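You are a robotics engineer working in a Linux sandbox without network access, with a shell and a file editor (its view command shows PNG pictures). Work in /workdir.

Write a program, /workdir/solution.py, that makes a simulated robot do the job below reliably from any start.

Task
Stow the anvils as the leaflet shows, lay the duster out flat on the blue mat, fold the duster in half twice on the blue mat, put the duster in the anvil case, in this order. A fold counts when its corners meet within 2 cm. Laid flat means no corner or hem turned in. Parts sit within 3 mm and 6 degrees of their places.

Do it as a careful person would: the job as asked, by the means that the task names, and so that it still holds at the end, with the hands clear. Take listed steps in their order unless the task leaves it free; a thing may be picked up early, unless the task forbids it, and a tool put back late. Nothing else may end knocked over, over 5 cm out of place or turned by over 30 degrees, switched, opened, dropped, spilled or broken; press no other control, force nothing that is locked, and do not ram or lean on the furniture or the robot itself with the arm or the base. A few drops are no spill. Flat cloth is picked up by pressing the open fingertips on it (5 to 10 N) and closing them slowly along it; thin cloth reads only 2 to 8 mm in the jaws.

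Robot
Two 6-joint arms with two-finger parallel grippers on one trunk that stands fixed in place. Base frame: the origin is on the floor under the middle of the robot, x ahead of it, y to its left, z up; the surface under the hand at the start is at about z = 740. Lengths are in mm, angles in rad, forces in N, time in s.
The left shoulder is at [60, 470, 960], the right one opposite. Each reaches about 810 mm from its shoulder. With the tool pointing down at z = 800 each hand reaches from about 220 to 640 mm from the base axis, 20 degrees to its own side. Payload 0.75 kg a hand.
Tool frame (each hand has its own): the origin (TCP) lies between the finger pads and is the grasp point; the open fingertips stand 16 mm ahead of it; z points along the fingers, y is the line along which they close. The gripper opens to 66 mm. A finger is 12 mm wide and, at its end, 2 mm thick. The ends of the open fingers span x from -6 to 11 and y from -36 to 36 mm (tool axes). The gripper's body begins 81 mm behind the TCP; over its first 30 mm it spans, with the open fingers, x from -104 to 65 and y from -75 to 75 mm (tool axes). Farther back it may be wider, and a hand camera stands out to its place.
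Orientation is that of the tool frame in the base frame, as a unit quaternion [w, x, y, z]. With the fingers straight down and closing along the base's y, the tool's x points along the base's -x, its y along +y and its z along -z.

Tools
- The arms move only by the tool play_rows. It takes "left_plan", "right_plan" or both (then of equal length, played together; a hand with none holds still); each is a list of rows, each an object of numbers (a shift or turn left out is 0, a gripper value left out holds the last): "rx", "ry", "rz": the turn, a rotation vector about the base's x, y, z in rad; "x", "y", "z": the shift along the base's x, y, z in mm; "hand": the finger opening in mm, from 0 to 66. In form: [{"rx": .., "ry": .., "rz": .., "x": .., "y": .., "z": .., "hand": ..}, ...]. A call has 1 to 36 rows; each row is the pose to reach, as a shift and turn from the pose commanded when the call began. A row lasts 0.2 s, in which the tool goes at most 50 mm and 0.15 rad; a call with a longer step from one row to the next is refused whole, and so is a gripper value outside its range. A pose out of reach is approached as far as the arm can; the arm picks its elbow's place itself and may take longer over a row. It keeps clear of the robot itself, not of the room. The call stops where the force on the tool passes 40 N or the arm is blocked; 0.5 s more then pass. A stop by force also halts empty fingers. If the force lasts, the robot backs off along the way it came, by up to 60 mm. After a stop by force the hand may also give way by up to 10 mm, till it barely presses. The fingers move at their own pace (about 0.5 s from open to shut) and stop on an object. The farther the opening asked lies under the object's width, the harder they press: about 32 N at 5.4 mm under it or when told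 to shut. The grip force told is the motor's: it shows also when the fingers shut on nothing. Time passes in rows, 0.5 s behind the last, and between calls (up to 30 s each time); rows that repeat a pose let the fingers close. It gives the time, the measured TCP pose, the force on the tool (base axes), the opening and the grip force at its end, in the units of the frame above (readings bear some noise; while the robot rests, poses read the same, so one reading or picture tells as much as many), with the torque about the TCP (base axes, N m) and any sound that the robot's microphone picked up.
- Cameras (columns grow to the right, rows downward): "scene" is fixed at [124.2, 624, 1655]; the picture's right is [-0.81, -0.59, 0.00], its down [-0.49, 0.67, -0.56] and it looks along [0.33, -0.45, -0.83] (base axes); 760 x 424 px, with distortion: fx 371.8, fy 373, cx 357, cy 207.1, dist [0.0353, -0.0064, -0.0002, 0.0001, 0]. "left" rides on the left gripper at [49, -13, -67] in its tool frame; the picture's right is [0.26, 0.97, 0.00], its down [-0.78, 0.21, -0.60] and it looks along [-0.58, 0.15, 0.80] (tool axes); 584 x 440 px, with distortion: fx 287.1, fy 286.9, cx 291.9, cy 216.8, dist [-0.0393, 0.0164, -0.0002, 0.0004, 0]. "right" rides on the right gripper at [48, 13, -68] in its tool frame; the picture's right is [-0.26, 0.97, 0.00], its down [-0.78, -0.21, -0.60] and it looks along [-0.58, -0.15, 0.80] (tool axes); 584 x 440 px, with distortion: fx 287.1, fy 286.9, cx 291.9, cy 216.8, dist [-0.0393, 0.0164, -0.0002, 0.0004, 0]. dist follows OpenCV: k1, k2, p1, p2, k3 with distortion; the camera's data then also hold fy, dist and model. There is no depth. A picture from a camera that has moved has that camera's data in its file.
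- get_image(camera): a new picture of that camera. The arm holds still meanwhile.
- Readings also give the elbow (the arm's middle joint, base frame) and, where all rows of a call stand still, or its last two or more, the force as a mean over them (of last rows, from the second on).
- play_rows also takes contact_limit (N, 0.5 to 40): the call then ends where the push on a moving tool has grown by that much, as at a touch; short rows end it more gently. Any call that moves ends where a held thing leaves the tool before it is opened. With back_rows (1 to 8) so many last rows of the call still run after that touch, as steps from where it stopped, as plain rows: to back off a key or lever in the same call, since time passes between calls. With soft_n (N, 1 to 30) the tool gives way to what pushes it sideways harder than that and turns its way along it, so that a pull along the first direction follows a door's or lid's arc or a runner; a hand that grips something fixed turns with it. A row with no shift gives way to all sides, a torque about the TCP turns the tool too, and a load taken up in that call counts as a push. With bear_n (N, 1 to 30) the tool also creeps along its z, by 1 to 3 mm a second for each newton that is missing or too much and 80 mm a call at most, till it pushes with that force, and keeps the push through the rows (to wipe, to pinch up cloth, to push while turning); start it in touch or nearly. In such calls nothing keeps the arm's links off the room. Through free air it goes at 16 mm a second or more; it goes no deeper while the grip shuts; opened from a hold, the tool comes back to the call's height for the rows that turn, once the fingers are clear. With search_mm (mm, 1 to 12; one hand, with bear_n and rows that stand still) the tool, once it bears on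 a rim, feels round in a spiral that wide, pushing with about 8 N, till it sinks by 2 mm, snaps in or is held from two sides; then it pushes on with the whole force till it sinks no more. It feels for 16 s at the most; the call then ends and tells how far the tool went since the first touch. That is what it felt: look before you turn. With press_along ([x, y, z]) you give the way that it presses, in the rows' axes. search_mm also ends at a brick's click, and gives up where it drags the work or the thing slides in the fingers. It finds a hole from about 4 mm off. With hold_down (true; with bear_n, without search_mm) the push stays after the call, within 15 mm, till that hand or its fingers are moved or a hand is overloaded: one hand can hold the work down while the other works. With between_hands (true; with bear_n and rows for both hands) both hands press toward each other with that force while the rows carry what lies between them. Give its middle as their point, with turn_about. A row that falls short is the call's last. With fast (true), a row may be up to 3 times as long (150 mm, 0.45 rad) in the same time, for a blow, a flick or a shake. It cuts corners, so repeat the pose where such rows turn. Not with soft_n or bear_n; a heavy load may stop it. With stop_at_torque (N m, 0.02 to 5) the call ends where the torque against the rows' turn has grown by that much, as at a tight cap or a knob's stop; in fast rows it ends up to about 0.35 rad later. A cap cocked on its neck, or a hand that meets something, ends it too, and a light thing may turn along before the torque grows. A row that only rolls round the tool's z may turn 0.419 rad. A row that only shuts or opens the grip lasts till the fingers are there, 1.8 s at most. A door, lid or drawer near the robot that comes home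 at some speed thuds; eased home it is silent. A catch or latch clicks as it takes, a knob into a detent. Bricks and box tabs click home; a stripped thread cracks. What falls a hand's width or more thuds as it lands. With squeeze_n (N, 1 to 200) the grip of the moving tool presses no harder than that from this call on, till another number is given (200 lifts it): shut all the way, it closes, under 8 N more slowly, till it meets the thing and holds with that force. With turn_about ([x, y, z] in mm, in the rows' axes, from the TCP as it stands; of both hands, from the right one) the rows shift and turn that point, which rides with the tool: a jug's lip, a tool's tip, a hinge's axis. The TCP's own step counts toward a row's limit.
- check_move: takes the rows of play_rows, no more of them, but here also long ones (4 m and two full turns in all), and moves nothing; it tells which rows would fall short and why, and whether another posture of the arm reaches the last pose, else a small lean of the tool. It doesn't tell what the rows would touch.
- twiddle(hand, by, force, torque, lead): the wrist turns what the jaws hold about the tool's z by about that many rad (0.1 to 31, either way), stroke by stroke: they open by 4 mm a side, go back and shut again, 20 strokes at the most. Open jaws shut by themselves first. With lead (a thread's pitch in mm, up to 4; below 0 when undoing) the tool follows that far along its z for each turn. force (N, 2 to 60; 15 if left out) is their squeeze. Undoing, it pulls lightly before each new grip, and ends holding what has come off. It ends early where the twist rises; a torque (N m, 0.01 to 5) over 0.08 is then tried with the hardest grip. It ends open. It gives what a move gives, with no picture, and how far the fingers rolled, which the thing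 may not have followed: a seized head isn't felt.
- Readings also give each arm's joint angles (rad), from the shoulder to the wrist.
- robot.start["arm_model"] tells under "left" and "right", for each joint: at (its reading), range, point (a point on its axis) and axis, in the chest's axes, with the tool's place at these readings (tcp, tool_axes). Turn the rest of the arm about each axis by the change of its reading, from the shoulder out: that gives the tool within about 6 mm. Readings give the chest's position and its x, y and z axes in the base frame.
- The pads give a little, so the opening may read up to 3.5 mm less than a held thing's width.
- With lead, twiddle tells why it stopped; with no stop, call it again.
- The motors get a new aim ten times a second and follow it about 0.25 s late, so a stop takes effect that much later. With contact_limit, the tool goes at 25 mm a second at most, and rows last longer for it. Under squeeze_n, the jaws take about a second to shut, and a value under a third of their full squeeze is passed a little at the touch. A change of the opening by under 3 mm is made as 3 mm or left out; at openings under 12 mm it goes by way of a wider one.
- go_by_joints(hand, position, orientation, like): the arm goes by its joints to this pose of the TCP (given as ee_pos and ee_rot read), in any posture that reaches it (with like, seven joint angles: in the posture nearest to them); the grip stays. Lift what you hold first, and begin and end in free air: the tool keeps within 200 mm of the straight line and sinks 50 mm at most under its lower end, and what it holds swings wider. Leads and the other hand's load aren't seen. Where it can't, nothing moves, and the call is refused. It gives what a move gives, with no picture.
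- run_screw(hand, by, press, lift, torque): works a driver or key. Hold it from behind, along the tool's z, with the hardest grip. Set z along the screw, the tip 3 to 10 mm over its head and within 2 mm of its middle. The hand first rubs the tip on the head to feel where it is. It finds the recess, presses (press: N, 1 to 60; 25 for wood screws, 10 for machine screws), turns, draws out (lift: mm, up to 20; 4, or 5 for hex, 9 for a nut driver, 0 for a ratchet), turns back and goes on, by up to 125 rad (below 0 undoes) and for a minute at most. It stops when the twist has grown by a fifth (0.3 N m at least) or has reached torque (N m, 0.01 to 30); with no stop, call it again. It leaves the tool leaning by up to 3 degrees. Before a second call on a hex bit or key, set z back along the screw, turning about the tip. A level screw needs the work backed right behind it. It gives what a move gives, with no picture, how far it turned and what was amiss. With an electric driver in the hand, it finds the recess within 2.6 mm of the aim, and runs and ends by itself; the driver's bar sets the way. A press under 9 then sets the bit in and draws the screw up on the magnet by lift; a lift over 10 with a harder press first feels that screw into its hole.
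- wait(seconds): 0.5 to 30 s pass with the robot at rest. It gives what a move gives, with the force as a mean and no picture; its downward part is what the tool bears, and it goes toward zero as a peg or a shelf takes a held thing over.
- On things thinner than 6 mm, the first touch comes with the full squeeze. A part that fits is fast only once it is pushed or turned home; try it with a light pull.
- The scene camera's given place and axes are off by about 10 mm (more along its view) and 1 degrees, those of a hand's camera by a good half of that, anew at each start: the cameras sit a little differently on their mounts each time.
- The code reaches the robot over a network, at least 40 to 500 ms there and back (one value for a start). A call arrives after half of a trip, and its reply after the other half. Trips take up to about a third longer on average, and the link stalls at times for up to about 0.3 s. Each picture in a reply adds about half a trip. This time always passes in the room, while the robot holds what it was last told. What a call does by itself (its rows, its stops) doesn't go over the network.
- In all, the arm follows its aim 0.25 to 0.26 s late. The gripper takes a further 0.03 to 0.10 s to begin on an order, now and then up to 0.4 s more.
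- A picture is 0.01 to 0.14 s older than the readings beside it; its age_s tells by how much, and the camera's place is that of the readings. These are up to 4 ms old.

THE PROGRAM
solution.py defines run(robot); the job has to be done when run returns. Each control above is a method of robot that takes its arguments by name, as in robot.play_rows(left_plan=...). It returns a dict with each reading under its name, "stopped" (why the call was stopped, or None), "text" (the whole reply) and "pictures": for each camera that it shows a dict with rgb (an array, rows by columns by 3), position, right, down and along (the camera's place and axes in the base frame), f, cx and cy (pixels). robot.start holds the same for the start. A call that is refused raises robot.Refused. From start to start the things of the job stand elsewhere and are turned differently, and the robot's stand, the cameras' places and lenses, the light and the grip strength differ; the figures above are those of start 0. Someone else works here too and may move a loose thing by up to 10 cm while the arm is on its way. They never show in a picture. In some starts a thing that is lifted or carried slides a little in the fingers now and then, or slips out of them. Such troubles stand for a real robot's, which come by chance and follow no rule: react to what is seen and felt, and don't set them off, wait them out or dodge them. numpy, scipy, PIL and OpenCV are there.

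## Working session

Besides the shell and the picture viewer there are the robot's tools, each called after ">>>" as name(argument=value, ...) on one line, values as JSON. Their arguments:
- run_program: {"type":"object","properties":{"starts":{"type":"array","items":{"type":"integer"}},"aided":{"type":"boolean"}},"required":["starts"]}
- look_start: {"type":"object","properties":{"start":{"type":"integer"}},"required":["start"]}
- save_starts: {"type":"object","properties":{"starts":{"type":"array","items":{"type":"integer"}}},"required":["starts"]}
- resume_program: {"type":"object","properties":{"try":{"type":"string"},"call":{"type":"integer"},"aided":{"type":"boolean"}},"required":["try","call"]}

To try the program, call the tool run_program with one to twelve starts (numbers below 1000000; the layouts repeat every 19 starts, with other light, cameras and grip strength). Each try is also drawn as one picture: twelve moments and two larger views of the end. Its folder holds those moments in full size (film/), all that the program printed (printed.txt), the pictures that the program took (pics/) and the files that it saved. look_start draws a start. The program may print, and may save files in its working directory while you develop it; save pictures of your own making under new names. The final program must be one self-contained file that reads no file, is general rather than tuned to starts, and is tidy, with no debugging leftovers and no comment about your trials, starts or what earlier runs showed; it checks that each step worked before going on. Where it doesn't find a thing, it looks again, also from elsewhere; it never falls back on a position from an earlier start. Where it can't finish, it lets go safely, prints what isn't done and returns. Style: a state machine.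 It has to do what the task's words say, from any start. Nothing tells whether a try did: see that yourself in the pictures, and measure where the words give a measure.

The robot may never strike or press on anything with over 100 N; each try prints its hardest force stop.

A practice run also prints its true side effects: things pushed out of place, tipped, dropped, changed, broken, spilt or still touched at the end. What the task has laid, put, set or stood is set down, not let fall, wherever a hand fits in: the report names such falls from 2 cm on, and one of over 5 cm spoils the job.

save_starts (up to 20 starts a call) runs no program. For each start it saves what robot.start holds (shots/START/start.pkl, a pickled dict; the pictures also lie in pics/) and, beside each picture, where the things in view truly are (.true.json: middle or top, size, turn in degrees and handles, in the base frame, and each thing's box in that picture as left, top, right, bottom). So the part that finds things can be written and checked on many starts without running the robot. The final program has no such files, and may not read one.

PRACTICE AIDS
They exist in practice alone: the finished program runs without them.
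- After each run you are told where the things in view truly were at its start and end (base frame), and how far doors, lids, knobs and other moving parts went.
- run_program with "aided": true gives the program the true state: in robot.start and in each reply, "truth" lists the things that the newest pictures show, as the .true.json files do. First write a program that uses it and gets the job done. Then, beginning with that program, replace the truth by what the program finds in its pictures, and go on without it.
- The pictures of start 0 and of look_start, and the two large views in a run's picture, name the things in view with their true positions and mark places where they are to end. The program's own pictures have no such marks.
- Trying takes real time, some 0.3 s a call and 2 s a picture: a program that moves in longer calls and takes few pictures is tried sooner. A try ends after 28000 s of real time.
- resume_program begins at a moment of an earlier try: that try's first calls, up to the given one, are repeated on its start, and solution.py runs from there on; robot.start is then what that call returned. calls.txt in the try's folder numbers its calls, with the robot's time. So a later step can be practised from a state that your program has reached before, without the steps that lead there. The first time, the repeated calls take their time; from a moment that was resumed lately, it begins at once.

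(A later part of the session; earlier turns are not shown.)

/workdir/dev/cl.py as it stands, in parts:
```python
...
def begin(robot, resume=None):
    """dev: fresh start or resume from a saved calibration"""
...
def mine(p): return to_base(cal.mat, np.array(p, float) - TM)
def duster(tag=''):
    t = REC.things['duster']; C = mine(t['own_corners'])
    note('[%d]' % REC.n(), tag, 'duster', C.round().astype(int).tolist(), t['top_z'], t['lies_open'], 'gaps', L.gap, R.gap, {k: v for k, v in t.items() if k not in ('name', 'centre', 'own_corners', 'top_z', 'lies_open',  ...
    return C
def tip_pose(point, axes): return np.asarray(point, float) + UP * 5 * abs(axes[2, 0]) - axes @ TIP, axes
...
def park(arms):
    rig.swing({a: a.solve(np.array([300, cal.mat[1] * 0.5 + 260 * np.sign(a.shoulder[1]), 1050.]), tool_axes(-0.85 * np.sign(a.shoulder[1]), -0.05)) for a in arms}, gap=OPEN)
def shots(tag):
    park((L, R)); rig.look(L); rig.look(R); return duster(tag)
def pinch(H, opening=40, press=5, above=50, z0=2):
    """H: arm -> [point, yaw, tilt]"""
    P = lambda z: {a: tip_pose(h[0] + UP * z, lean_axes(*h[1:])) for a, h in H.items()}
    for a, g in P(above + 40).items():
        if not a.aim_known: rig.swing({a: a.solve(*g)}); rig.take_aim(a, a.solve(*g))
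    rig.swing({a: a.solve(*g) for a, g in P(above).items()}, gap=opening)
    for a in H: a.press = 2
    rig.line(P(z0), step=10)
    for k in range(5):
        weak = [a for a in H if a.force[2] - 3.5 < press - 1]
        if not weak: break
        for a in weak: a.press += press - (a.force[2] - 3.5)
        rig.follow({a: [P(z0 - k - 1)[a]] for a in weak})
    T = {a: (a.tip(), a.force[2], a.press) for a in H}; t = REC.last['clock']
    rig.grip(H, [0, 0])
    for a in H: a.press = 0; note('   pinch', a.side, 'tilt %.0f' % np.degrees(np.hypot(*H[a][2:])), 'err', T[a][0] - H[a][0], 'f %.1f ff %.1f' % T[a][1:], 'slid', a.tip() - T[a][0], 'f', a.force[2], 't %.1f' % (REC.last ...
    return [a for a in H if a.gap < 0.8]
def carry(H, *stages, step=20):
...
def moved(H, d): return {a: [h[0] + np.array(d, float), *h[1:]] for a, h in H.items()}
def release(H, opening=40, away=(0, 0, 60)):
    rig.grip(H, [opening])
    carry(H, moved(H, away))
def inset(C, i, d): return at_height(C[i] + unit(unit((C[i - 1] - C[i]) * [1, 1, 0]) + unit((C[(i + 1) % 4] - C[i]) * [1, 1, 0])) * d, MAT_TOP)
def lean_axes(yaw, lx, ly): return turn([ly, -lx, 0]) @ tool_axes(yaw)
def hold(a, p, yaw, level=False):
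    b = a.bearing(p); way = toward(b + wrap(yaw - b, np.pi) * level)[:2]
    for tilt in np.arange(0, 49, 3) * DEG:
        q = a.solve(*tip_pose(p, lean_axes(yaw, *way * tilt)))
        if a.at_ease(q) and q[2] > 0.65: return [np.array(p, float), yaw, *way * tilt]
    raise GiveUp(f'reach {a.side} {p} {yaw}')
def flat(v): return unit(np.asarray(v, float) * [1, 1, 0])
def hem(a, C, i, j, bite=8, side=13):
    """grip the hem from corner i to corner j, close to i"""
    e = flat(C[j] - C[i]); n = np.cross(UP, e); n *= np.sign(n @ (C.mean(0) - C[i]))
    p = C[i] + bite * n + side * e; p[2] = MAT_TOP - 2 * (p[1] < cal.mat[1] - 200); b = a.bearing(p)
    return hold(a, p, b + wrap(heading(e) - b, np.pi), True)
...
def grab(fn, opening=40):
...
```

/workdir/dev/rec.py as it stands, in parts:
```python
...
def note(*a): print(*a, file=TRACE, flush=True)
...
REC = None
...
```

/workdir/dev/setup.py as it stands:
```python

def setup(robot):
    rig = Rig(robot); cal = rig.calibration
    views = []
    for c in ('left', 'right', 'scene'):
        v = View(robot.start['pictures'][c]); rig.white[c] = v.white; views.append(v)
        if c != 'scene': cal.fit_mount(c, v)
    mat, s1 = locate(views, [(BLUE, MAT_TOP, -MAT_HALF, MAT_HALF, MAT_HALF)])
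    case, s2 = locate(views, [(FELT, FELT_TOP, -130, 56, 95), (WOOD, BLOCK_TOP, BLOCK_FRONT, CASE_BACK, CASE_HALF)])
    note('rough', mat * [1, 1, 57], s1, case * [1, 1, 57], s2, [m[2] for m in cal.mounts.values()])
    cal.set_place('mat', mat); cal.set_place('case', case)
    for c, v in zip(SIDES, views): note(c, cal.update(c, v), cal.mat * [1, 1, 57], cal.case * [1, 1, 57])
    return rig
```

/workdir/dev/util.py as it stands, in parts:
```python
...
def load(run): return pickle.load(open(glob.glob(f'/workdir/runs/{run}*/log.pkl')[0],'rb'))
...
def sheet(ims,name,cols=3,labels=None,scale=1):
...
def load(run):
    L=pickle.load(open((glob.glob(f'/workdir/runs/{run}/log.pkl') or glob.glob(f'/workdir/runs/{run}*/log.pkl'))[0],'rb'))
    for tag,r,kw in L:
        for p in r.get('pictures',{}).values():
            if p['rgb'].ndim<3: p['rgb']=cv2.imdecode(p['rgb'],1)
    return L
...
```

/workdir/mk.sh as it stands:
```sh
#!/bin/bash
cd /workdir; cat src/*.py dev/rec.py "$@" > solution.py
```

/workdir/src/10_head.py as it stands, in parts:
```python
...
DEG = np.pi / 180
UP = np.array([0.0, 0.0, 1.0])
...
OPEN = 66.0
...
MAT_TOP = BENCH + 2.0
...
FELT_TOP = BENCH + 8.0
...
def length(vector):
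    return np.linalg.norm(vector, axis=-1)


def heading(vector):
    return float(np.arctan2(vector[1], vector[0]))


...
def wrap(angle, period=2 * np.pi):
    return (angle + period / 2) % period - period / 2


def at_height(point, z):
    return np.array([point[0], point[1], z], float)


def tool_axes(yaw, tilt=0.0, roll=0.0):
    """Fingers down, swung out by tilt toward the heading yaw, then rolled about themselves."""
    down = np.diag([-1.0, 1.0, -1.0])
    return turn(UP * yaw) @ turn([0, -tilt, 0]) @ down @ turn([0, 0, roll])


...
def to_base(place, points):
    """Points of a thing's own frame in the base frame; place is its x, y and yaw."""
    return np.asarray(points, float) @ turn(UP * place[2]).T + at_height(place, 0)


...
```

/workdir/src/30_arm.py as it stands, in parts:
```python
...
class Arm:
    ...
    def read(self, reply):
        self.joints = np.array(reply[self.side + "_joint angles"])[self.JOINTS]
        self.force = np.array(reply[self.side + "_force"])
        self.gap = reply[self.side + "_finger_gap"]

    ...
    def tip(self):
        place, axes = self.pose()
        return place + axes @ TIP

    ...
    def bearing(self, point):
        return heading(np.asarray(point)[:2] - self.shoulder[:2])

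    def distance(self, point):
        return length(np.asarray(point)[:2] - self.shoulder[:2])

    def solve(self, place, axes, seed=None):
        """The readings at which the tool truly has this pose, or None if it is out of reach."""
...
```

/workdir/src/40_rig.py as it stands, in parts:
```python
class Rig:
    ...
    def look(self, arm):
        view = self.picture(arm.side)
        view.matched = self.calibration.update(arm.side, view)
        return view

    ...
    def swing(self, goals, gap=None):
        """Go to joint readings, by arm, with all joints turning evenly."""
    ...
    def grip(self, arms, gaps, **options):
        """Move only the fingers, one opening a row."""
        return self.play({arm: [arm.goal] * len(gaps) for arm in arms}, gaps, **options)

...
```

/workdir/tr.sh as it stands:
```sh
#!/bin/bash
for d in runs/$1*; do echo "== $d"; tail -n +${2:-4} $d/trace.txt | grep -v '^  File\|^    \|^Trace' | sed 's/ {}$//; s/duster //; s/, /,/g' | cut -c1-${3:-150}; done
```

>>> run_program(starts=[0,3,7,8,12,13], aided=true)

```text
start 0: the program ran to its end; ended at 81 s after 48 calls; force stops 0; side effects: none; picture: runs/013_start0/film.png
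truly, at the start (base frame, mm): flat anvil middle [343.0, 333.0, 760.0], turned -102.0 degrees; vee anvil middle [315.0, 492.0, 763.0], turned 25.0 degrees; ball anvil middle [454.0, 553.0, 765.0], turned -93.0 degrees; spot anvil middle [284.0, 243.0, 767.0], turned -85.0 degrees; duster middle [484.0, -240.0, 741.0], its own corners [[300.0, -336.0, 741.0], [569.0, -420.0, 742.0], [658.0, -151.0, 743.0], [390.0, -67.0, 743.0]], 100% lying open; blue mat top [485.0, 25.0, 742.0], turned -90.0 degrees; anvil case top [488.0, 345.0, 748.0], turned -90.0 degrees; anvil case middle [525.0, 345.0, 760.0], turned -90.0 degrees
truly, at the end (base frame, mm): flat anvil middle [343.0, 333.0, 760.0], turned -102.0 degrees; vee anvil middle [315.0, 492.0, 763.0], turned 25.0 degrees; ball anvil middle [454.0, 553.0, 765.0], turned -93.0 degrees; spot anvil middle [284.0, 243.0, 767.0], turned -85.0 degrees; duster middle [495.0, 72.0, 744.0], its own corners [[563.0, 215.0, 743.0], [551.0, -66.0, 743.0], [549.0, -67.0, 758.0], [571.0, 192.0, 747.0]], 54% lying open; blue mat top [485.0, 25.0, 742.0], turned -90.0 degrees; anvil case top [488.0, 345.0, 748.0], turned -90.0 degrees; anvil case middle [525.0, 345.0, 760.0], turned -90.0 degrees
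real 127 s, cpu 3 s

start 3: the program ran to its end; ended at 96 s after 57 calls; force stops 0; side effects: none; picture: runs/013_start3/film.png
truly, at the start (base frame, mm): flat anvil middle [303.0, 350.0, 760.0], turned -96.0 degrees; vee anvil middle [337.0, 555.0, 763.0], turned -157.0 degrees; ball anvil middle [510.0, 568.0, 765.0], turned 74.0 degrees; spot anvil middle [321.0, 433.0, 767.0], turned -15.0 degrees; duster middle [546.0, -207.0, 741.0], its own corners [[472.0, -396.0, 723.0], [729.0, -286.0, 742.0], [618.0, -25.0, 743.0], [361.0, -139.0, 741.0]], 100% lying open; blue mat top [485.0, 75.0, 742.0], turned -90.0 degrees; anvil case top [488.0, 395.0, 748.0], turned -90.0 degrees; anvil case middle [525.0, 395.0, 760.0], turned -90.0 degrees
truly, at the end (base frame, mm): flat anvil middle [303.0, 350.0, 760.0], turned -96.0 degrees; vee anvil middle [337.0, 555.0, 763.0], turned -157.0 degrees; ball anvil middle [510.0, 568.0, 765.0], turned 74.0 degrees; spot anvil middle [321.0, 433.0, 767.0], turned -15.0 degrees; duster middle [508.0, 88.0, 745.0], its own corners [[584.0, -54.0, 750.0], [556.0, -58.0, 743.0], [564.0, 226.0, 743.0], [560.0, 216.0, 756.0]], 53% lying open; blue mat top [485.0, 75.0, 742.0], turned -90.0 degrees; anvil case top [488.0, 395.0, 748.0], turned -90.0 degrees; anvil case middle [525.0, 395.0, 760.0], turned -90.0 degrees
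real 167 s, cpu 3 s

start 7: the program ran to its end; ended at 36 s after 23 calls; force stops 1, the hardest at 40 N; side effects: none; picture: runs/013_start7/film.png
truly, at the start (base frame, mm): flat anvil middle [291.0, 264.0, 760.0], turned -109.0 degrees; vee anvil middle [445.0, 455.0, 763.0], turned -130.0 degrees; ball anvil middle [340.0, 328.0, 765.0], turned 49.0 degrees; spot anvil middle [307.0, 194.0, 767.0], turned -101.0 degrees; duster middle [468.0, -336.0, 740.0], its own corners [[348.0, -487.0, 708.0], [625.0, -459.0, 742.0], [584.0, -179.0, 743.0], [306.0, -224.0, 743.0]], 100% lying open; blue mat top [485.0, -25.0, 742.0], turned -90.0 degrees; anvil case top [488.0, 295.0, 748.0], turned -90.0 degrees; anvil case middle [525.0, 295.0, 760.0], turned -90.0 degrees; red terminal nut middle [620.0, 645.0, 751.0], turned 90.0 degrees; brass test panel middle [697.0, 630.0, 810.0], turned -90.0 degrees; end cap middle [560.0, 680.0, 749.0], turned 90.0 degrees
truly, at the end (base frame, mm): flat anvil middle [291.0, 264.0, 760.0], turned -109.0 degrees; vee anvil middle [445.0, 455.0, 763.0], turned -130.0 degrees; ball anvil middle [340.0, 328.0, 765.0], turned 49.0 degrees; spot anvil middle [307.0, 194.0, 767.0], turned -101.0 degrees; duster middle [442.0, -325.0, 741.0], its own corners [[315.0, -484.0, 732.0], [594.0, -453.0, 742.0], [562.0, -171.0, 743.0], [293.0, -214.0, 753.0]], 100% lying open; blue mat top [485.0, -25.0, 742.0], turned -90.0 degrees; anvil case top [488.0, 295.0, 748.0], turned -90.0 degrees; anvil case middle [525.0, 295.0, 760.0], turned -90.0 degrees
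olution.py", line 853, in hold
    raise GiveUp(f'reach {a.side} {p} {yaw}')
<run_path>.GiveUp: reach left [ 300.9 -231.4  740. ] -1.4920744207628562

real 40 s, cpu 2 s

start 8: the program ran to its end; ended at 93 s after 48 calls; force stops 0; side effects: none; picture: runs/013_start8/film.png
truly, at the start (base frame, mm): flat anvil middle [300.0, 152.0, 760.0], turned -82.0 degrees; vee anvil middle [372.0, 379.0, 763.0], turned -30.0 degrees; ball anvil middle [335.0, 251.0, 765.0], turned 136.0 degrees; spot anvil middle [295.0, 94.0, 767.0], turned 74.0 degrees; duster middle [537.0, -457.0, 738.0], its own corners [[441.0, -576.0, 667.0], [709.0, -558.0, 742.0], [630.0, -286.0, 743.0], [361.0, -370.0, 741.0]], 96% lying open; blue mat top [485.0, -125.0, 742.0], turned -90.0 degrees; anvil case top [488.0, 195.0, 748.0], turned -90.0 degrees; anvil case middle [525.0, 195.0, 760.0], turned -90.0 degrees
truly, at the end (base frame, mm): flat anvil middle [300.0, 152.0, 760.0], turned -82.0 degrees; vee anvil middle [372.0, 379.0, 763.0], turned -30.0 degrees; ball anvil middle [335.0, 251.0, 765.0], turned 136.0 degrees; spot anvil middle [295.0, 94.0, 767.0], turned 74.0 degrees; duster middle [503.0, -84.0, 744.0], its own corners [[573.0, 55.0, 743.0], [555.0, -226.0, 743.0], [570.0, -220.0, 744.0], [576.0, 42.0, 748.0]], 54% lying open; blue mat top [485.0, -125.0, 742.0], turned -90.0 degrees; anvil case top [488.0, 195.0, 748.0], turned -90.0 degrees; anvil case middle [525.0, 195.0, 760.0], turned -90.0 degrees
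real 145 s, cpu 3 s

start 12: the program ran to its end; ended at 101 s after 50 calls; force stops 0; side effects: none; picture: runs/013_start12/film.png
truly, at the start (base frame, mm): flat anvil middle [311.0, 203.0, 760.0], turned -113.0 degrees; vee anvil middle [361.0, 377.0, 763.0], turned -47.0 degrees; ball anvil middle [484.0, 415.0, 765.0], turned 87.0 degrees; spot anvil middle [315.0, 99.0, 767.0], turned -71.0 degrees; duster middle [481.0, -409.0, 741.0], its own corners [[334.0, -554.0, 741.0], [616.0, -556.0, 742.0], [623.0, -273.0, 743.0], [341.0, -270.0, 743.0]], 100% lying open; blue mat top [485.0, -125.0, 742.0], turned -90.0 degrees; anvil case top [488.0, 195.0, 748.0], turned -90.0 degrees; anvil case middle [525.0, 195.0, 760.0], turned -90.0 degrees
truly, at the end (base frame, mm): flat anvil middle [311.0, 203.0, 760.0], turned -113.0 degrees; vee anvil middle [361.0, 377.0, 763.0], turned -47.0 degrees; ball anvil middle [484.0, 415.0, 765.0], turned 87.0 degrees; spot anvil middle [315.0, 99.0, 767.0], turned -71.0 degrees; duster middle [499.0, -72.0, 746.0], its own corners [[567.0, 68.0, 743.0], [549.0, -213.0, 743.0], [543.0, -212.0, 756.0], [576.0, 46.0, 743.0]], 52% lying open; blue mat top [485.0, -125.0, 742.0], turned -90.0 degrees; anvil case top [488.0, 195.0, 748.0], turned -90.0 degrees; anvil case middle [525.0, 195.0, 760.0], turned -90.0 degrees
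real 154 s, cpu 3 s

start 13: the program ran to its end; ended at 108 s after 58 calls; force stops 0; side effects: none; picture: runs/013_start13/film.png
truly, at the start (base frame, mm): flat anvil middle [312.0, 223.0, 760.0], turned -93.0 degrees; vee anvil middle [310.0, 330.0, 763.0], turned 54.0 degrees; ball anvil middle [324.0, 406.0, 765.0], turned -50.0 degrees; spot anvil middle [292.0, 152.0, 767.0], turned -79.0 degrees; duster middle [540.0, -427.0, 734.0], its own corners [[354.0, -520.0, 733.0], [618.0, -519.0, 637.0], [718.0, -351.0, 741.0], [452.0, -257.0, 745.0]], 88% lying open; blue mat top [485.0, -75.0, 742.0], turned -90.0 degrees; anvil case top [488.0, 245.0, 748.0], turned -90.0 degrees; anvil case middle [525.0, 245.0, 760.0], turned -90.0 degrees
truly, at the end (base frame, mm): flat anvil middle [312.0, 223.0, 760.0], turned -93.0 degrees; vee anvil middle [310.0, 330.0, 763.0], turned 54.0 degrees; ball anvil middle [324.0, 406.0, 765.0], turned -50.0 degrees; spot anvil middle [292.0, 152.0, 767.0], turned -79.0 degrees; duster middle [506.0, -98.0, 745.0], its own corners [[576.0, 37.0, 743.0], [532.0, -241.0, 743.0], [567.0, -238.0, 744.0], [586.0, 32.0, 759.0]], 56% lying open; blue mat top [485.0, -75.0, 742.0], turned -90.0 degrees; anvil case top [488.0, 245.0, 748.0], turned -90.0 degrees; anvil case middle [525.0, 245.0, 760.0], turned -90.0 degrees
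real 164 s, cpu 3 s
```

```bash
cd /workdir && ./tr.sh 013 5 | grep -v 'pinch.*GAP [1-9]'; cat > last.py <<'E'
import sys; sys.path.insert(0,'/workdir/dev')
from util import *
# last.py run scale indices
ims=[];lab=[];idx=[int(x) for x in sys.argv[3].split(',')]
for d in sorted(glob.glob(f'/workdir/runs/{sys.argv[1]}*')):
    L=load(d.split('/')[-1]); P=[(n,c,p) for n,(t,r,k) in enumerate(L) for c,p in r.get('pictures',{}).items() if c!='scene']
    for i in idx:
        n,c,p=P[max(i,-len(P))]; ims.append(p['rgb']); lab.append(f"{d.split('start')[-1]}:{n}{c[0]}")
sheet(ims,'/workdir/tmp/a.png',int(sys.argv[4]) if len(sys.argv)>4 else len(idx),lab,float(sys.argv[2]))
E
python3 last.py 013 0.55 -4,-3,-1 6
```

```text
== runs/013_start0
[18] dragged [[263,-308,741],[539,-364,742],[599,-86,743],[342,-59,765]] 775.0 1.0 gaps 65.9 2.0
[23] released [[263,-308,741],[539,-364,742],[599,-86,743],[333,-44,743]] 753.0 1.0 gaps 65.9 65.9
edge to 2 var 1
gaps 2.0 2.0 123.64768843169944
[32] hang [[600,199,761],[557,-78,784],[590,-58,1024],[594,196,1025]] 1048.0 0.11 gaps 2.0 2.0
[34] laid [[576,206,743],[554,-75,743],[319,-61,766],[323,199,761]] 776.0 0.9 gaps 2.0 2.0
[39] released [[575,206,743],[555,-75,743],[284,-55,749],[303,201,752]] 757.0 1.0 gaps 65.9 65.9
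[43] fold 1 [[563,213,743],[551,-68,743],[524,-64,754],[544,194,766]] 768.0 0.46 gaps 2.3 2.0
[48] released [[563,213,743],[551,-68,743],[549,-69,758],[571,190,747]] 758.0 0.54 gaps 65.9 65.9
MISS [24.4  2.2]
== runs/013_start12
[18] dragged [[216,-336,697],[444,-461,742],[573,-208,743],[332,-114,765]] 776.0 1.0 gaps 66.0 2.0
[23] released [[219,-336,695],[444,-461,742],[573,-208,743],[326,-98,743]] 753.0 1.0 gaps 66.0 66.0
edge to 2 var 0
gaps 1.6 1.6 124.19338001544313
[33] hang [[604,53,753],[558,-221,780],[595,-197,1014],[596,55,1026]] 1039.0 0.1 gaps 1.6 1.6
[35] laid [[591,57,743],[555,-221,743],[325,-200,742],[322,54,752]] 768.0 0.9 gaps 1.6 1.6
[40] released [[591,56,743],[551,-223,743],[301,-201,761],[319,56,749]] 766.0 0.95 gaps 65.7 65.6
[45] fold 1 [[572,68,743],[554,-213,743],[524,-209,753],[552,45,763]] 771.0 0.46 gaps 3.0 2.2
[50] released [[572,68,743],[554,-213,743],[548,-212,756],[581,46,743]] 767.0 0.52 gaps 66.0 66.0
MISS [23.8  6.1]
== runs/013_start13
[19] dragged [[245,-310,741],[496,-436,742],[622,-184,743],[380,-88,789]] 789.0 1.0 gaps 65.9 1.9
[24] released [[245,-310,741],[496,-436,742],[622,-184,743],[372,-67,759]] 759.0 1.0 gaps 65.9 65.9
edge to 2 var 1
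gaps 1.5 2.3 127
[34] hang [[594,45,756],[577,-232,780],[598,-210,1020],[591,60,1034]] 1045.0 0.09 gaps 1.5 2.3
[36] laid [[589,41,743],[561,-239,743],[321,-211,755],[321,58,769]] 775.0 0.95 gaps 1.5 2.3
[41] released [[590,41,743],[561,-239,743],[297,-209,766],[308,61,743]] 766.0 1.0 gaps 65.7 65.5
   pinch left tilt 0 err [-1.3  0.7  1.9] f 10.2 ff 3.4 slid [ 6.1  1.  -0. ] f 8.0 t 1.4 GAP 0.0
[53] fold 1 [[576,37,743],[532,-241,743],[535,-229,776],[563,36,753]] 776.0 0.44 gaps 2.3 1.9
[58] released [[576,37,743],[532,-241,743],[567,-238,744],[586,32,759]] 759.0 0.56 gaps 65.5 65.5
MISS [11.2 35.1]
== runs/013_start3
[18] dragged [[373,-373,741],[645,-300,742],[574,-25,743],[334,-116,763]] 772.0 1.0 gaps 66.1 1.8
[23] released [[373,-373,741],[645,-300,742],[574,-24,743],[317,-105,743]] 753.0 1.0 gaps 66.1 65.8
edge to 0 var 1
   pinch right tilt 0 err [-1.1 -0.4  2. ] f 8.9 ff 2.0 slid [0.8 0.3 0.7] f 8.8 t 1.3 GAP 0.0
gaps 2.1 1.8 120.39492235089008
[38] hang [[584,-68,1036],[586,-66,791],[598,213,779],[591,203,1032]] 1045.0 0.13 gaps 2.1 1.8
[40] laid [[316,-65,779],[570,-60,744],[568,224,743],[319,206,770]] 782.0 0.97 gaps 2.1 1.8
[45] released [[293,-64,746],[570,-60,744],[568,224,743],[306,207,744]] 756.0 1.0 gaps 66.1 65.8
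[52] fold 1 [[538,-58,760],[550,-60,743],[558,224,743],[540,219,758]] 775.0 0.47 gaps 2.1 1.8
[57] released [[578,-56,750],[550,-60,743],[558,224,743],[554,214,756]] 759.0 0.53 gaps 66.1 66.1
MISS [10.8 28.3]
== runs/013_start7
  [17] play_rows stopped in row 1 (right hand): the force on the tool passed its limit at 40 N (the readings are from after the stop); the commanded p
[18] dragged [[313,-489,732],[592,-459,742],[561,-177,743],[292,-219,753]] 753.0 1.0 gaps 66.1 12.4
[23] released [[313,-489,732],[592,-459,742],[561,-177,743],[292,-219,753]] 753.0 1.0 gaps 66.1 66.1
edge to 0 var 1
<run_path>.GiveUp: reach left [ 300.9 -231.4  740. ] -1.4920744207628562

== runs/013_start8
[18] dragged [[217,-338,699],[450,-459,742],[574,-204,743],[332,-114,765]] 775.0 1.0 gaps 66.0 2.0
[23] released [[220,-338,697],[449,-459,742],[574,-204,743],[325,-99,743]] 753.0 1.0 gaps 66.0 66.0
edge to 2 var 1
gaps 1.6 2.4 124.04906515781593
[31] hang [[600,56,756],[602,-223,776],[597,-209,1025],[593,57,1029]] 1042.0 0.09 gaps 1.6 2.4
[33] laid [[586,56,743],[567,-225,743],[320,-209,761],[321,56,765]] 776.0 0.94 gaps 1.6 2.4
[38] released [[587,56,743],[567,-225,743],[299,-205,757],[315,58,749]] 757.0 1.0 gaps 65.6 66.0
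[43] fold 1 [[579,59,743],[561,-222,743],[539,-218,766],[551,50,765]] 770.0 0.48 gaps 2.4 1.6
[48] released [[578,59,743],[562,-222,743],[577,-216,744],[581,46,748]] 759.0 0.54 gaps 65.6 66.0
MISS [13.3 16.2]
```

View /workdir/tmp/a.png

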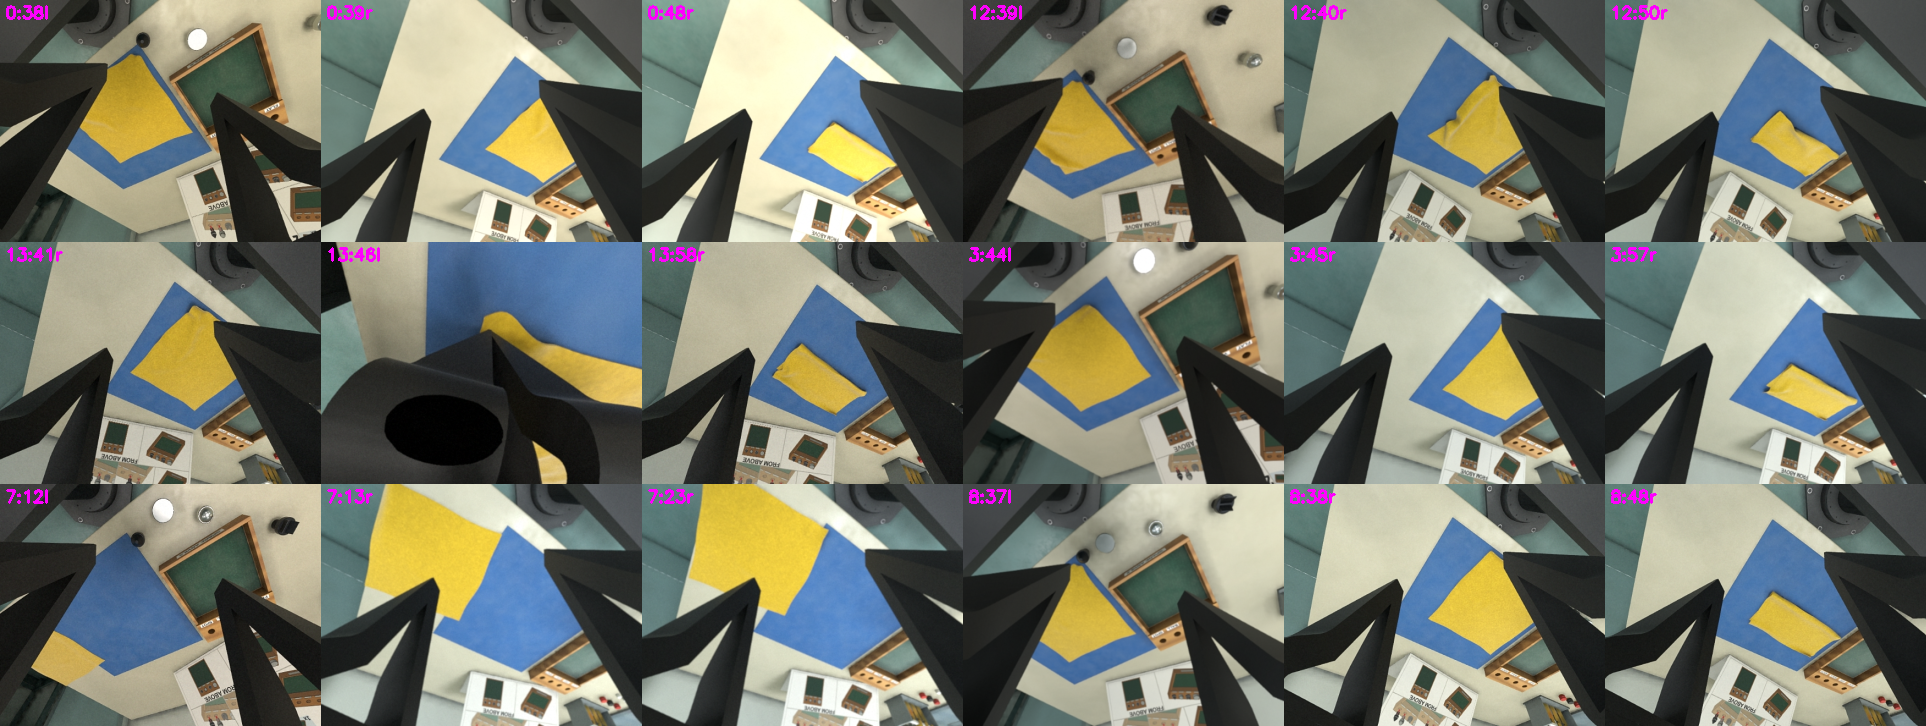

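```bash
cd /workdir && python3 - <<'E'
s=open('dev/cl.py').read()
s=s.replace("    rig.grip(H, [0, 0])\n","    ok = rig.grip(H, [0, 0])\n").replace("return [a for a in H if a.gap < 0.8]","return [a for a in H if a.gap < 0.8 or not ok]")
s+='''def overview(tag, c):
    a, b = (L, R) if c > 0 else (R, L); sg = np.sign(a.shoulder[1])
    park((b,)); rig.swing({a: a.solve(np.array([300, c + 10 * sg, 1070.]), tool_axes(-0.26 * sg, -0.1))}, gap=OPEN); rig.look(a)
    return duster(tag)
def closeup(a, p, h=170):
    sg = np.sign(a.shoulder[1]); g = hold(a, at_height(p, MAT_TOP + h) - (45, 0, 0), -0.26 * sg)
    rig.swing({a: a.solve(*tip_pose(g[0], lean_axes(*g[1:])))}, gap=OPEN); rig.look(a)
'''
open('dev/cl.py','w').write(s)
E
cat > dev/e9.py <<'E'
def main(robot):
    begin(robot); C = shots('start'); var = int(robot.start['left_ee_pos'][1] * 10) % 2
    if L.distance(C[3]) > 625:
        def tipgrip(C):
            p = inset(C, 3, 12); b = R.bearing(p); return hold(R, p, b + wrap(heading(p - C[3]) + np.pi / 2 - b, np.pi))
        H = grab({R: tipgrip}, 44)
        x = np.clip(C[3][0] - 50, 330, 380); e = np.array([x, max(C[3][1] + 10, 470 - np.sqrt(640**2 - (x - 60)**2)), MAT_TOP + 26])
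        H = carry(H, moved(H, (-5, 10, 22)), {R: hold(R, e, 25 * DEG)})
        release(H, 56); C = shots('dragged')
    j = 2
    H = grab({L: lambda C: hem(L, C, 3, j), R: lambda C: hem(R, C, j, 3)})
    c = min(75, cal.mat[1] + 35) if cal.mat[1] > 0 else np.clip(-72, cal.mat[1] - 45, cal.mat[1] + 38); rot = wrap(-np.pi / 2 - heading(C[j] - C[3])); yaws = {a: H[a][1] + rot for a in H}
    w = 133
    def both(x, z, w=w): return {L: hold(L, (x, c + w, MAT_TOP + z), yaws[L]), R: hold(R, (x, c - w, MAT_TOP + z), yaws[R])}
    H = carry(H, moved(H, (0, 0, 40))); note('gaps', L.gap, R.gap, w)
    H = carry(H, both(380, 250, 125), both(300, 290)); duster('hang'); note(L.force, R.force, L.tip(), R.tip())
    H = carry(H, both(295, 260), both(320, 215), both(420, 125), both(510, 50), both(556, 22)); duster('laid')
    release(H, 56); C = overview('released', c)
    near = sorted(np.argsort(C[:, 0])[:2], key=lambda i: -C[i][1]); far = sorted(np.argsort(C[:, 0])[2:], key=lambda i: -C[i][1])
    H = grab({L: lambda C: hem(L, C, *near), R: lambda C: hem(R, C, *near[::-1])})
    ey = flat(C[near[0]] - C[near[1]]); ex = np.cross(ey, UP)
    def arc(s, z):
        out = {}
        for a, i, sg in zip((L, R), far, (1, -1)):
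            end = at_height(C[far].mean(0) + sg * 132 * ey + ex * ((C[i] - C[far].mean(0)) @ ex - 26), MAT_TOP)
            out[a] = hold(a, H0[a][0] + (end - H0[a][0]) * s + UP * z, H0[a][1])
        return out
    H0 = H; H = carry(H, arc(0.1, 25), arc(0.45, 72), arc(0.65, 76), arc(1, 20)); duster('fold 1')
    release(H, 56); C = overview('released', c)
    note('MISS', length((C[near] - C[far])[:, :2]))
    a = L if c > 0 else R; k = 0 if c > 0 else 1
    closeup(a, C.mean(0) - 65 * ex, 250)
    P = np.array([(C[near[i]] + C[far[i]]) / 2 for i in (k, 1 - k)]); way = flat(P[1] - P[0]); back = np.cross(UP, way); back *= -np.sign(back[0])
    edge = C[far[k]]
    H0 = H = grab({a: lambda C: hold(a, at_height(edge + 45 * back + 14 * way, MAT_TOP + 1), heading(-back), True)}, 48)
    end = at_height(P[1] + 45 * back - 34 * way, MAT_TOP)
    def arc2(s, z): return {a: hold(a, H0[a][0] + (end - H0[a][0]) * s + UP * z, H0[a][1])}
    H = carry(H, arc2(0.1, 25), arc2(0.45, 68), arc2(0.65, 72), arc2(1, 24)); duster('fold 2')
    release(H, 66); park((a,)); closeup(L, P[1] + 70 * back - 70 * way); C = duster('released')
    note('MISS', length((C[:, None] - C)[..., :2]).max())
    mid = mine(REC.things['duster']['centre']); p = at_height(mid + (0, 68 - 14, 0), MAT_TOP + 3)
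    H = grab({L: lambda C: hold(L, p, heading(-back), True)}, 48)
    def tray(y, z): return {L: hold(L, to_base(cal.case, (-37, y, FELT_TOP + z)), 0)}
    H = carry(H, moved(H, (0, -25, 70)), moved(H, (0, -30, 170)), tray(-60, 165)); duster('over')
    H = carry(H, tray(-60, 115), tray(-30, 75), tray(40, 22)); duster('in')
    release(H, 66); closeup(L, to_base(cal.case, (-37, 0, 0))); C = duster('released')
    note('MISS', length((C[:, None] - C)[..., :2]).max())
E
./mk.sh dev/setup.py dev/cl.py dev/e9.py
```

```text
(no output)
```

>>> run_program(starts=[0,3,7,8,12,13], aided=true)

```text
start 0: the program ran to its end; ended at 120 s after 61 calls; force stops 0; side effects: ac cloth is still touched; picture: runs/014_start0/film.png
truly, at the start (base frame, mm): flat anvil middle [343.0, 333.0, 760.0], turned -102.0 degrees; vee anvil middle [315.0, 492.0, 763.0], turned 25.0 degrees; ball anvil middle [454.0, 553.0, 765.0], turned -93.0 degrees; spot anvil middle [284.0, 243.0, 767.0], turned -85.0 degrees; duster middle [484.0, -240.0, 741.0], its own corners [[300.0, -336.0, 741.0], [569.0, -420.0, 742.0], [658.0, -151.0, 743.0], [390.0, -67.0, 743.0]], 100% lying open; blue mat top [485.0, 25.0, 742.0], turned -90.0 degrees; anvil case top [488.0, 345.0, 748.0], turned -90.0 degrees; anvil case middle [525.0, 345.0, 760.0], turned -90.0 degrees
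truly, at the end (base frame, mm): flat anvil middle [343.0, 333.0, 760.0], turned -102.0 degrees; vee anvil middle [315.0, 492.0, 763.0], turned 25.0 degrees; ball anvil middle [454.0, 553.0, 765.0], turned -93.0 degrees; spot anvil middle [284.0, 243.0, 767.0], turned -85.0 degrees; duster middle [514.0, 21.0, 749.0], its own corners [[562.0, -82.0, 745.0], [578.0, -50.0, 747.0], [571.0, -67.0, 743.0], [568.0, 117.0, 755.0]], 31% lying open; blue mat top [485.0, 25.0, 742.0], turned -90.0 degrees; anvil case top [488.0, 345.0, 748.0], turned -90.0 degrees; anvil case middle [525.0, 345.0, 760.0], turned -90.0 degrees; leaflet middle [837.0, 259.0, 873.0], turned -90.0 degrees
on.py", line 682, in follow
    raise GiveUp(f"a pose is out of the {arm.side} arm's reach")
<run_path>.GiveUp: a pose is out of the left arm's reach

real 203 s, cpu 3 s

start 3: the program ran to its end; ended at 37 s after 24 calls; force stops 0; side effects: none; picture: runs/014_start3/film.png
truly, at the start (base frame, mm): flat anvil middle [303.0, 350.0, 760.0], turned -96.0 degrees; vee anvil middle [337.0, 555.0, 763.0], turned -157.0 degrees; ball anvil middle [510.0, 568.0, 765.0], turned 74.0 degrees; spot anvil middle [321.0, 433.0, 767.0], turned -15.0 degrees; duster middle [546.0, -207.0, 741.0], its own corners [[472.0, -396.0, 723.0], [729.0, -286.0, 742.0], [618.0, -25.0, 743.0], [361.0, -139.0, 741.0]], 100% lying open; blue mat top [485.0, 75.0, 742.0], turned -90.0 degrees; anvil case top [488.0, 395.0, 748.0], turned -90.0 degrees; anvil case middle [525.0, 395.0, 760.0], turned -90.0 degrees
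truly, at the end (base frame, mm): flat anvil middle [303.0, 350.0, 760.0], turned -96.0 degrees; vee anvil middle [337.0, 555.0, 763.0], turned -157.0 degrees; ball anvil middle [510.0, 568.0, 765.0], turned 74.0 degrees; spot anvil middle [321.0, 433.0, 767.0], turned -15.0 degrees; duster middle [475.0, -187.0, 741.0], its own corners [[371.0, -365.0, 741.0], [643.0, -294.0, 742.0], [575.0, -19.0, 743.0], [317.0, -97.0, 743.0]], 100% lying open; blue mat top [485.0, 75.0, 742.0], turned -90.0 degrees; anvil case top [488.0, 395.0, 748.0], turned -90.0 degrees; anvil case middle [525.0, 395.0, 760.0], turned -90.0 degrees
olution.py", line 853, in hold
    raise GiveUp(f'reach {a.side} {p} {yaw}')
<run_path>.GiveUp: reach left [ 326.9 -101.8  742. ] 0.29396931653118563

real 42 s, cpu 2 s

start 7: the program ran to its end; ended at 136 s after 70 calls; force stops 0; side effects: ac cloth is still touched; picture: runs/014_start7/film.png
truly, at the start (base frame, mm): flat anvil middle [291.0, 264.0, 760.0], turned -109.0 degrees; vee anvil middle [445.0, 455.0, 763.0], turned -130.0 degrees; ball anvil middle [340.0, 328.0, 765.0], turned 49.0 degrees; spot anvil middle [307.0, 194.0, 767.0], turned -101.0 degrees; duster middle [468.0, -336.0, 740.0], its own corners [[348.0, -487.0, 708.0], [625.0, -459.0, 742.0], [584.0, -179.0, 743.0], [306.0, -224.0, 743.0]], 100% lying open; blue mat top [485.0, -25.0, 742.0], turned -90.0 degrees; anvil case top [488.0, 295.0, 748.0], turned -90.0 degrees; anvil case middle [525.0, 295.0, 760.0], turned -90.0 degrees; red terminal nut middle [620.0, 645.0, 751.0], turned 90.0 degrees; brass test panel middle [697.0, 630.0, 810.0], turned -90.0 degrees; end cap middle [560.0, 680.0, 749.0], turned 90.0 degrees
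truly, at the end (base frame, mm): vee anvil middle [445.0, 455.0, 763.0], turned -130.0 degrees; spot anvil middle [307.0, 194.0, 767.0], turned -101.0 degrees; duster middle [522.0, -30.0, 749.0], its own corners [[632.0, 47.0, 744.0], [518.0, 3.0, 760.0], [597.0, -127.0, 743.0], [549.0, 78.0, 743.0]], 38% lying open; blue mat top [485.0, -25.0, 742.0], turned -90.0 degrees; anvil case top [488.0, 295.0, 748.0], turned -90.0 degrees; anvil case middle [525.0, 295.0, 760.0], turned -90.0 degrees; leaflet middle [833.0, 222.0, 873.0], turned -75.0 degrees
on.py", line 682, in follow
    raise GiveUp(f"a pose is out of the {arm.side} arm's reach")
<run_path>.GiveUp: a pose is out of the left arm's reach

real 223 s, cpu 3 s

start 8: the program ran to its end; ended at 145 s after 73 calls; force stops 0; side effects: ac cloth is still touched; picture: runs/014_start8/film.png
truly, at the start (base frame, mm): flat anvil middle [300.0, 152.0, 760.0], turned -82.0 degrees; vee anvil middle [372.0, 379.0, 763.0], turned -30.0 degrees; ball anvil middle [335.0, 251.0, 765.0], turned 136.0 degrees; spot anvil middle [295.0, 94.0, 767.0], turned 74.0 degrees; duster middle [537.0, -457.0, 738.0], its own corners [[441.0, -576.0, 667.0], [709.0, -558.0, 742.0], [630.0, -286.0, 743.0], [361.0, -370.0, 741.0]], 96% lying open; blue mat top [485.0, -125.0, 742.0], turned -90.0 degrees; anvil case top [488.0, 195.0, 748.0], turned -90.0 degrees; anvil case middle [525.0, 195.0, 760.0], turned -90.0 degrees
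truly, at the end (base frame, mm): flat anvil middle [300.0, 152.0, 760.0], turned -82.0 degrees; vee anvil middle [372.0, 379.0, 763.0], turned -30.0 degrees; ball anvil middle [335.0, 251.0, 765.0], turned 136.0 degrees; spot anvil middle [295.0, 94.0, 767.0], turned 74.0 degrees; duster middle [512.0, -42.0, 751.0], its own corners [[524.0, 32.0, 755.0], [520.0, 14.0, 764.0], [581.0, -88.0, 763.0], [548.0, 35.0, 747.0]], 24% lying open; blue mat top [485.0, -125.0, 742.0], turned -90.0 degrees; anvil case top [488.0, 195.0, 748.0], turned -90.0 degrees; anvil case middle [525.0, 195.0, 760.0], turned -90.0 degrees; leaflet middle [884.0, -18.0, 873.0], turned -103.0 degrees
on.py", line 682, in follow
    raise GiveUp(f"a pose is out of the {arm.side} arm's reach")
<run_path>.GiveUp: a pose is out of the left arm's reach

real 235 s, cpu 3 s

start 12: the program ran to its end; ended at 148 s after 70 calls; force stops 0; side effects: ac cloth is still touched; picture: runs/014_start12/film.png
truly, at the start (base frame, mm): flat anvil middle [311.0, 203.0, 760.0], turned -113.0 degrees; vee anvil middle [361.0, 377.0, 763.0], turned -47.0 degrees; ball anvil middle [484.0, 415.0, 765.0], turned 87.0 degrees; spot anvil middle [315.0, 99.0, 767.0], turned -71.0 degrees; duster middle [481.0, -409.0, 741.0], its own corners [[334.0, -554.0, 741.0], [616.0, -556.0, 742.0], [623.0, -273.0, 743.0], [341.0, -270.0, 743.0]], 100% lying open; blue mat top [485.0, -125.0, 742.0], turned -90.0 degrees; anvil case top [488.0, 195.0, 748.0], turned -90.0 degrees; anvil case middle [525.0, 195.0, 760.0], turned -90.0 degrees
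truly, at the end (base frame, mm): flat anvil middle [311.0, 203.0, 760.0], turned -113.0 degrees; vee anvil middle [361.0, 377.0, 763.0], turned -47.0 degrees; ball anvil middle [484.0, 415.0, 765.0], turned 87.0 degrees; spot anvil middle [315.0, 99.0, 767.0], turned -71.0 degrees; duster middle [407.0, -45.0, 749.0], its own corners [[335.0, 48.0, 743.0], [289.0, -177.0, 751.0], [403.0, 30.0, 752.0], [558.0, 26.0, 745.0]], 46% lying open; blue mat top [485.0, -125.0, 742.0], turned -90.0 degrees; anvil case top [488.0, 195.0, 748.0], turned -90.0 degrees; anvil case middle [525.0, 195.0, 760.0], turned -90.0 degrees
on.py", line 682, in follow
    raise GiveUp(f"a pose is out of the {arm.side} arm's reach")
<run_path>.GiveUp: a pose is out of the left arm's reach

real 236 s, cpu 2 s

start 13: the program ran to its end; ended at 143 s after 66 calls; force stops 0; side effects: ac cloth is still touched; picture: runs/014_start13/film.png
truly, at the start (base frame, mm): flat anvil middle [312.0, 223.0, 760.0], turned -93.0 degrees; vee anvil middle [310.0, 330.0, 763.0], turned 54.0 degrees; ball anvil middle [324.0, 406.0, 765.0], turned -50.0 degrees; spot anvil middle [292.0, 152.0, 767.0], turned -79.0 degrees; duster middle [540.0, -427.0, 734.0], its own corners [[354.0, -520.0, 733.0], [618.0, -519.0, 637.0], [718.0, -351.0, 741.0], [452.0, -257.0, 745.0]], 88% lying open; blue mat top [485.0, -75.0, 742.0], turned -90.0 degrees; anvil case top [488.0, 245.0, 748.0], turned -90.0 degrees; anvil case middle [525.0, 245.0, 760.0], turned -90.0 degrees
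truly, at the end (base frame, mm): flat anvil middle [312.0, 223.0, 760.0], turned -93.0 degrees; vee anvil middle [310.0, 330.0, 763.0], turned 54.0 degrees; ball anvil middle [324.0, 406.0, 765.0], turned -50.0 degrees; spot anvil middle [292.0, 152.0, 767.0], turned -79.0 degrees; duster middle [522.0, -24.0, 751.0], its own corners [[597.0, 41.0, 755.0], [541.0, 45.0, 745.0], [584.0, -96.0, 743.0], [556.0, 58.0, 743.0]], 29% lying open; blue mat top [485.0, -75.0, 742.0], turned -90.0 degrees; anvil case top [488.0, 245.0, 748.0], turned -90.0 degrees; anvil case middle [525.0, 245.0, 760.0], turned -90.0 degrees; leaflet middle [856.0, -41.0, 873.0], turned -74.0 degrees
on.py", line 682, in follow
    raise GiveUp(f"a pose is out of the {arm.side} arm's reach")
<run_path>.GiveUp: a pose is out of the left arm's reach

real 229 s, cpu 3 s
```

```bash
cd /workdir && ./tr.sh 014 5 | grep -v 'pinch.*GAP [1-9]\|dragged\|^gaps'; python3 last.py 014 0.55 -5,-4,-3,-2,-1 5
```

```text
== runs/014_start0
[30] hang [[305,195,766],[302,-82,778],[292,-78,1022],[296,193,1031]] 1043.0 0.09 gaps 1.6 2.3
[  6.2 -14.1   1.9] [ 9.3 19.2  2.4] [ 295.1  183.2 1032.7] [ 292.1  -68.2 1030.9]
[31] laid [[300,196,743],[302,-66,743],[552,-72,757],[552,194,764]] 779.0 0.88 gaps 1.6 2.3
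[36] released [[300,196,744],[303,-67,743],[569,-67,743],[560,197,743]] 768.0 0.94 gaps 65.9 65.9
[40] fold 1 [[532,206,761],[539,-76,771],[570,-68,743],[553,201,743]] 779.0 0.5 gaps 2.7 1.6
[45] released [[551,201,768],[561,-73,761],[571,-68,743],[555,201,743]] 775.0 0.5 gaps 65.9 65.9
MISS [ 4.  11.2]
[52] fold 2 [[550,-52,796],[579,-50,753],[572,-69,743],[591,102,754]] 796.0 0.31 gaps 3.1 65.9
[57] released [[567,-85,743],[579,-52,747],[572,-69,743],[593,108,754]] 780.0 0.33 gaps 65.9 65.9
MISS 194.87944991712183
<run_path>.GiveUp: a pose is out of the left arm's reach

== runs/014_start12
[28] hang [[305,63,780],[301,-218,776],[298,-226,1030],[297,45,1032]] 1043.0 0.09 gaps 1.8 2.3
[  9.8 -20.3   3.5] [ 8.1 11.2  1.8] [ 296.1   41.8 1031.8] [ 296.7 -214.  1031.5]
[29] laid [[299,64,743],[297,-218,743],[550,-223,762],[549,46,763]] 775.0 0.96 gaps 1.8 2.3
[34] released [[300,63,743],[298,-219,743],[571,-222,744],[572,41,744]] 755.0 1.0 gaps 66.0 66.0
   pinch left tilt 0 err [-3.   0.9  2.7] f 9.0 ff 2.0 slid [5.1 2.  0. ] f 7.4 t 1.6 GAP 0.0
  [45] play_rows stopped in row 7 (right hand): the held thing left the tool; the commanded pose is now the measured one
[45] fold 1 [[398,38,809],[304,-208,750],[558,-229,743],[557,39,745]] 820.0 0.8 gaps 2.2 0.0
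[50] released [[357,54,759],[303,-209,750],[558,-229,743],[557,39,745]] 769.0 0.85 gaps 66.0 65.6
MISS [200.6 255.9]
[59] fold 2 [[337,48,743],[297,-175,751],[451,6,762],[560,27,745]] 777.0 0.46 gaps 66.0 2.3
[64] released [[337,48,743],[299,-188,760],[402,53,762],[560,27,745]] 771.0 0.48 gaps 66.0 66.0
MISS 338.4346317976338
<run_path>.GiveUp: a pose is out of the left arm's reach

== runs/014_start13
[27] hang [[305,60,769],[276,-218,780],[296,-207,1028],[296,62,1029]] 1043.0 0.1 gaps 1.7 2.1
[  8.5 -18.    3.3] [ 6.4 11.1  1.6] [ 295.6   56.8 1031.5] [ 296.7 -200.8 1031.5]
[28] laid [[290,65,743],[300,-216,744],[552,-205,760],[552,62,762]] 779.0 0.95 gaps 1.7 2.1
[33] released [[290,65,743],[301,-216,744],[574,-204,744],[569,61,743]] 753.0 1.0 gaps 65.9 65.9
   pinch left tilt 0 err [-1.3  0.5  3.1] f 8.7 ff 2.0 slid [3.2 1.4 0. ] f 8.5 t 1.4 GAP 0.0
   pinch right tilt 0 err [-0.5 -1.4  2.2] f 9.7 ff 2.0 slid [-1.4  1.  -0.2] f 9.3 t 1.4 GAP 0.0
[44] fold 1 [[540,66,760],[546,-209,761],[558,-211,743],[558,59,743]] 776.0 0.48 gaps 2.1 2.3
[49] released [[555,61,763],[572,-209,755],[558,-211,743],[558,59,743]] 763.0 0.5 gaps 65.9 65.9
MISS [ 3.6 14.1]
[56] fold 2 [[599,36,755],[527,38,783],[592,-101,743],[556,58,743]] 798.0 0.31 gaps 65.9 2.3
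[61] released [[599,36,756],[548,58,751],[593,-101,743],[556,59,743]] 787.0 0.3 gaps 65.9 65.9
MISS 165.2452722470449
<run_path>.GiveUp: a pose is out of the left arm's reach

== runs/014_start3
<run_path>.GiveUp: reach left [ 326.9 -101.8  742. ] 0.29396931653118563

== runs/014_start7
[30] hang [[289,73,776],[304,-208,775],[297,-214,1028],[294,55,1047]] 1047.0 0.1 gaps 1.4 2.2
[  8.1 -18.8   4.4] [ 6.8 11.3  1.6] [ 294.5   57.5 1033.4] [ 296.8 -199.  1031.5]
[31] laid [[299,70,743],[306,-211,743],[551,-214,760],[549,55,779]] 779.0 0.93 gaps 1.4 2.2
[36] released [[299,70,743],[307,-211,743],[570,-216,744],[583,60,744]] 757.0 0.99 gaps 66.1 66.1
   pinch left tilt 0 err [-1.6  0.6  2.1] f 8.8 ff 4.7 slid [ 3.2 -0.5  0.7] f 9.8 t 1.3 GAP 0.0
   pinch right tilt 0 err [ 0.  -0.2  3.4] f 12.6 ff 2.0 slid [ 3.  -1.4  0. ] f 7.9 t 1.3 GAP 0.0
[49] fold 1 [[557,61,761],[542,-218,760],[572,-203,743],[548,72,743]] 789.0 0.43 gaps 2.3 2.0
[54] released [[523,19,760],[573,-216,756],[572,-204,743],[548,72,743]] 771.0 0.48 gaps 66.1 66.1
MISS [58.6 12. ]
[61] fold 2 [[632,41,744],[516,-29,778],[598,-129,743],[549,72,743]] 780.0 0.38 gaps 66.1 2.2
[66] released [[632,41,744],[523,-27,760],[596,-133,743],[549,72,743]] 776.0 0.39 gaps 66.1 66.1
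MISS 210.54453210663058
<run_path>.GiveUp: a pose is out of the left arm's reach

== runs/014_start8
[30] hang [[298,65,778],[296,-216,775],[297,-224,1029],[294,47,1033]] 1042.0 0.09 gaps 1.6 2.4
[  7.  -15.3   0.7] [ 7.2 11.9  0.8] [ 293.4   43.3 1032.3] [ 295.9 -211.1 1030.2]
[31] laid [[293,58,743],[298,-224,743],[551,-222,763],[551,46,767]] 776.0 0.96 gaps 1.6 2.4
[36] released [[295,57,743],[301,-225,743],[576,-221,743],[569,42,744]] 758.0 0.99 gaps 65.6 66.0
   pinch left tilt 0 err [-1.3  1.   2.6] f 11.6 ff 3.5 slid [ 6.1  1.2 -0. ] f 11.6 t 1.4 GAP 0.0
[49] fold 1 [[542,47,761],[548,-221,759],[560,-226,743],[555,40,743]] 778.0 0.43 gaps 2.4 2.0
[54] released [[536,46,746],[540,-225,746],[561,-226,743],[556,40,743]] 764.0 0.44 gaps 66.0 66.0
MISS [20.9 21. ]
[61] fold 2 [[538,42,745],[520,13,765],[588,-86,756],[553,40,743]] 789.0 0.25 gaps 66.0 2.4
[66] released [[537,42,745],[528,28,756],[589,-79,754],[553,40,743]] 787.0 0.26 gaps 66.0 65.6
MISS 132.23085872821062
<run_path>.GiveUp: a pose is out of the left arm's reach
```

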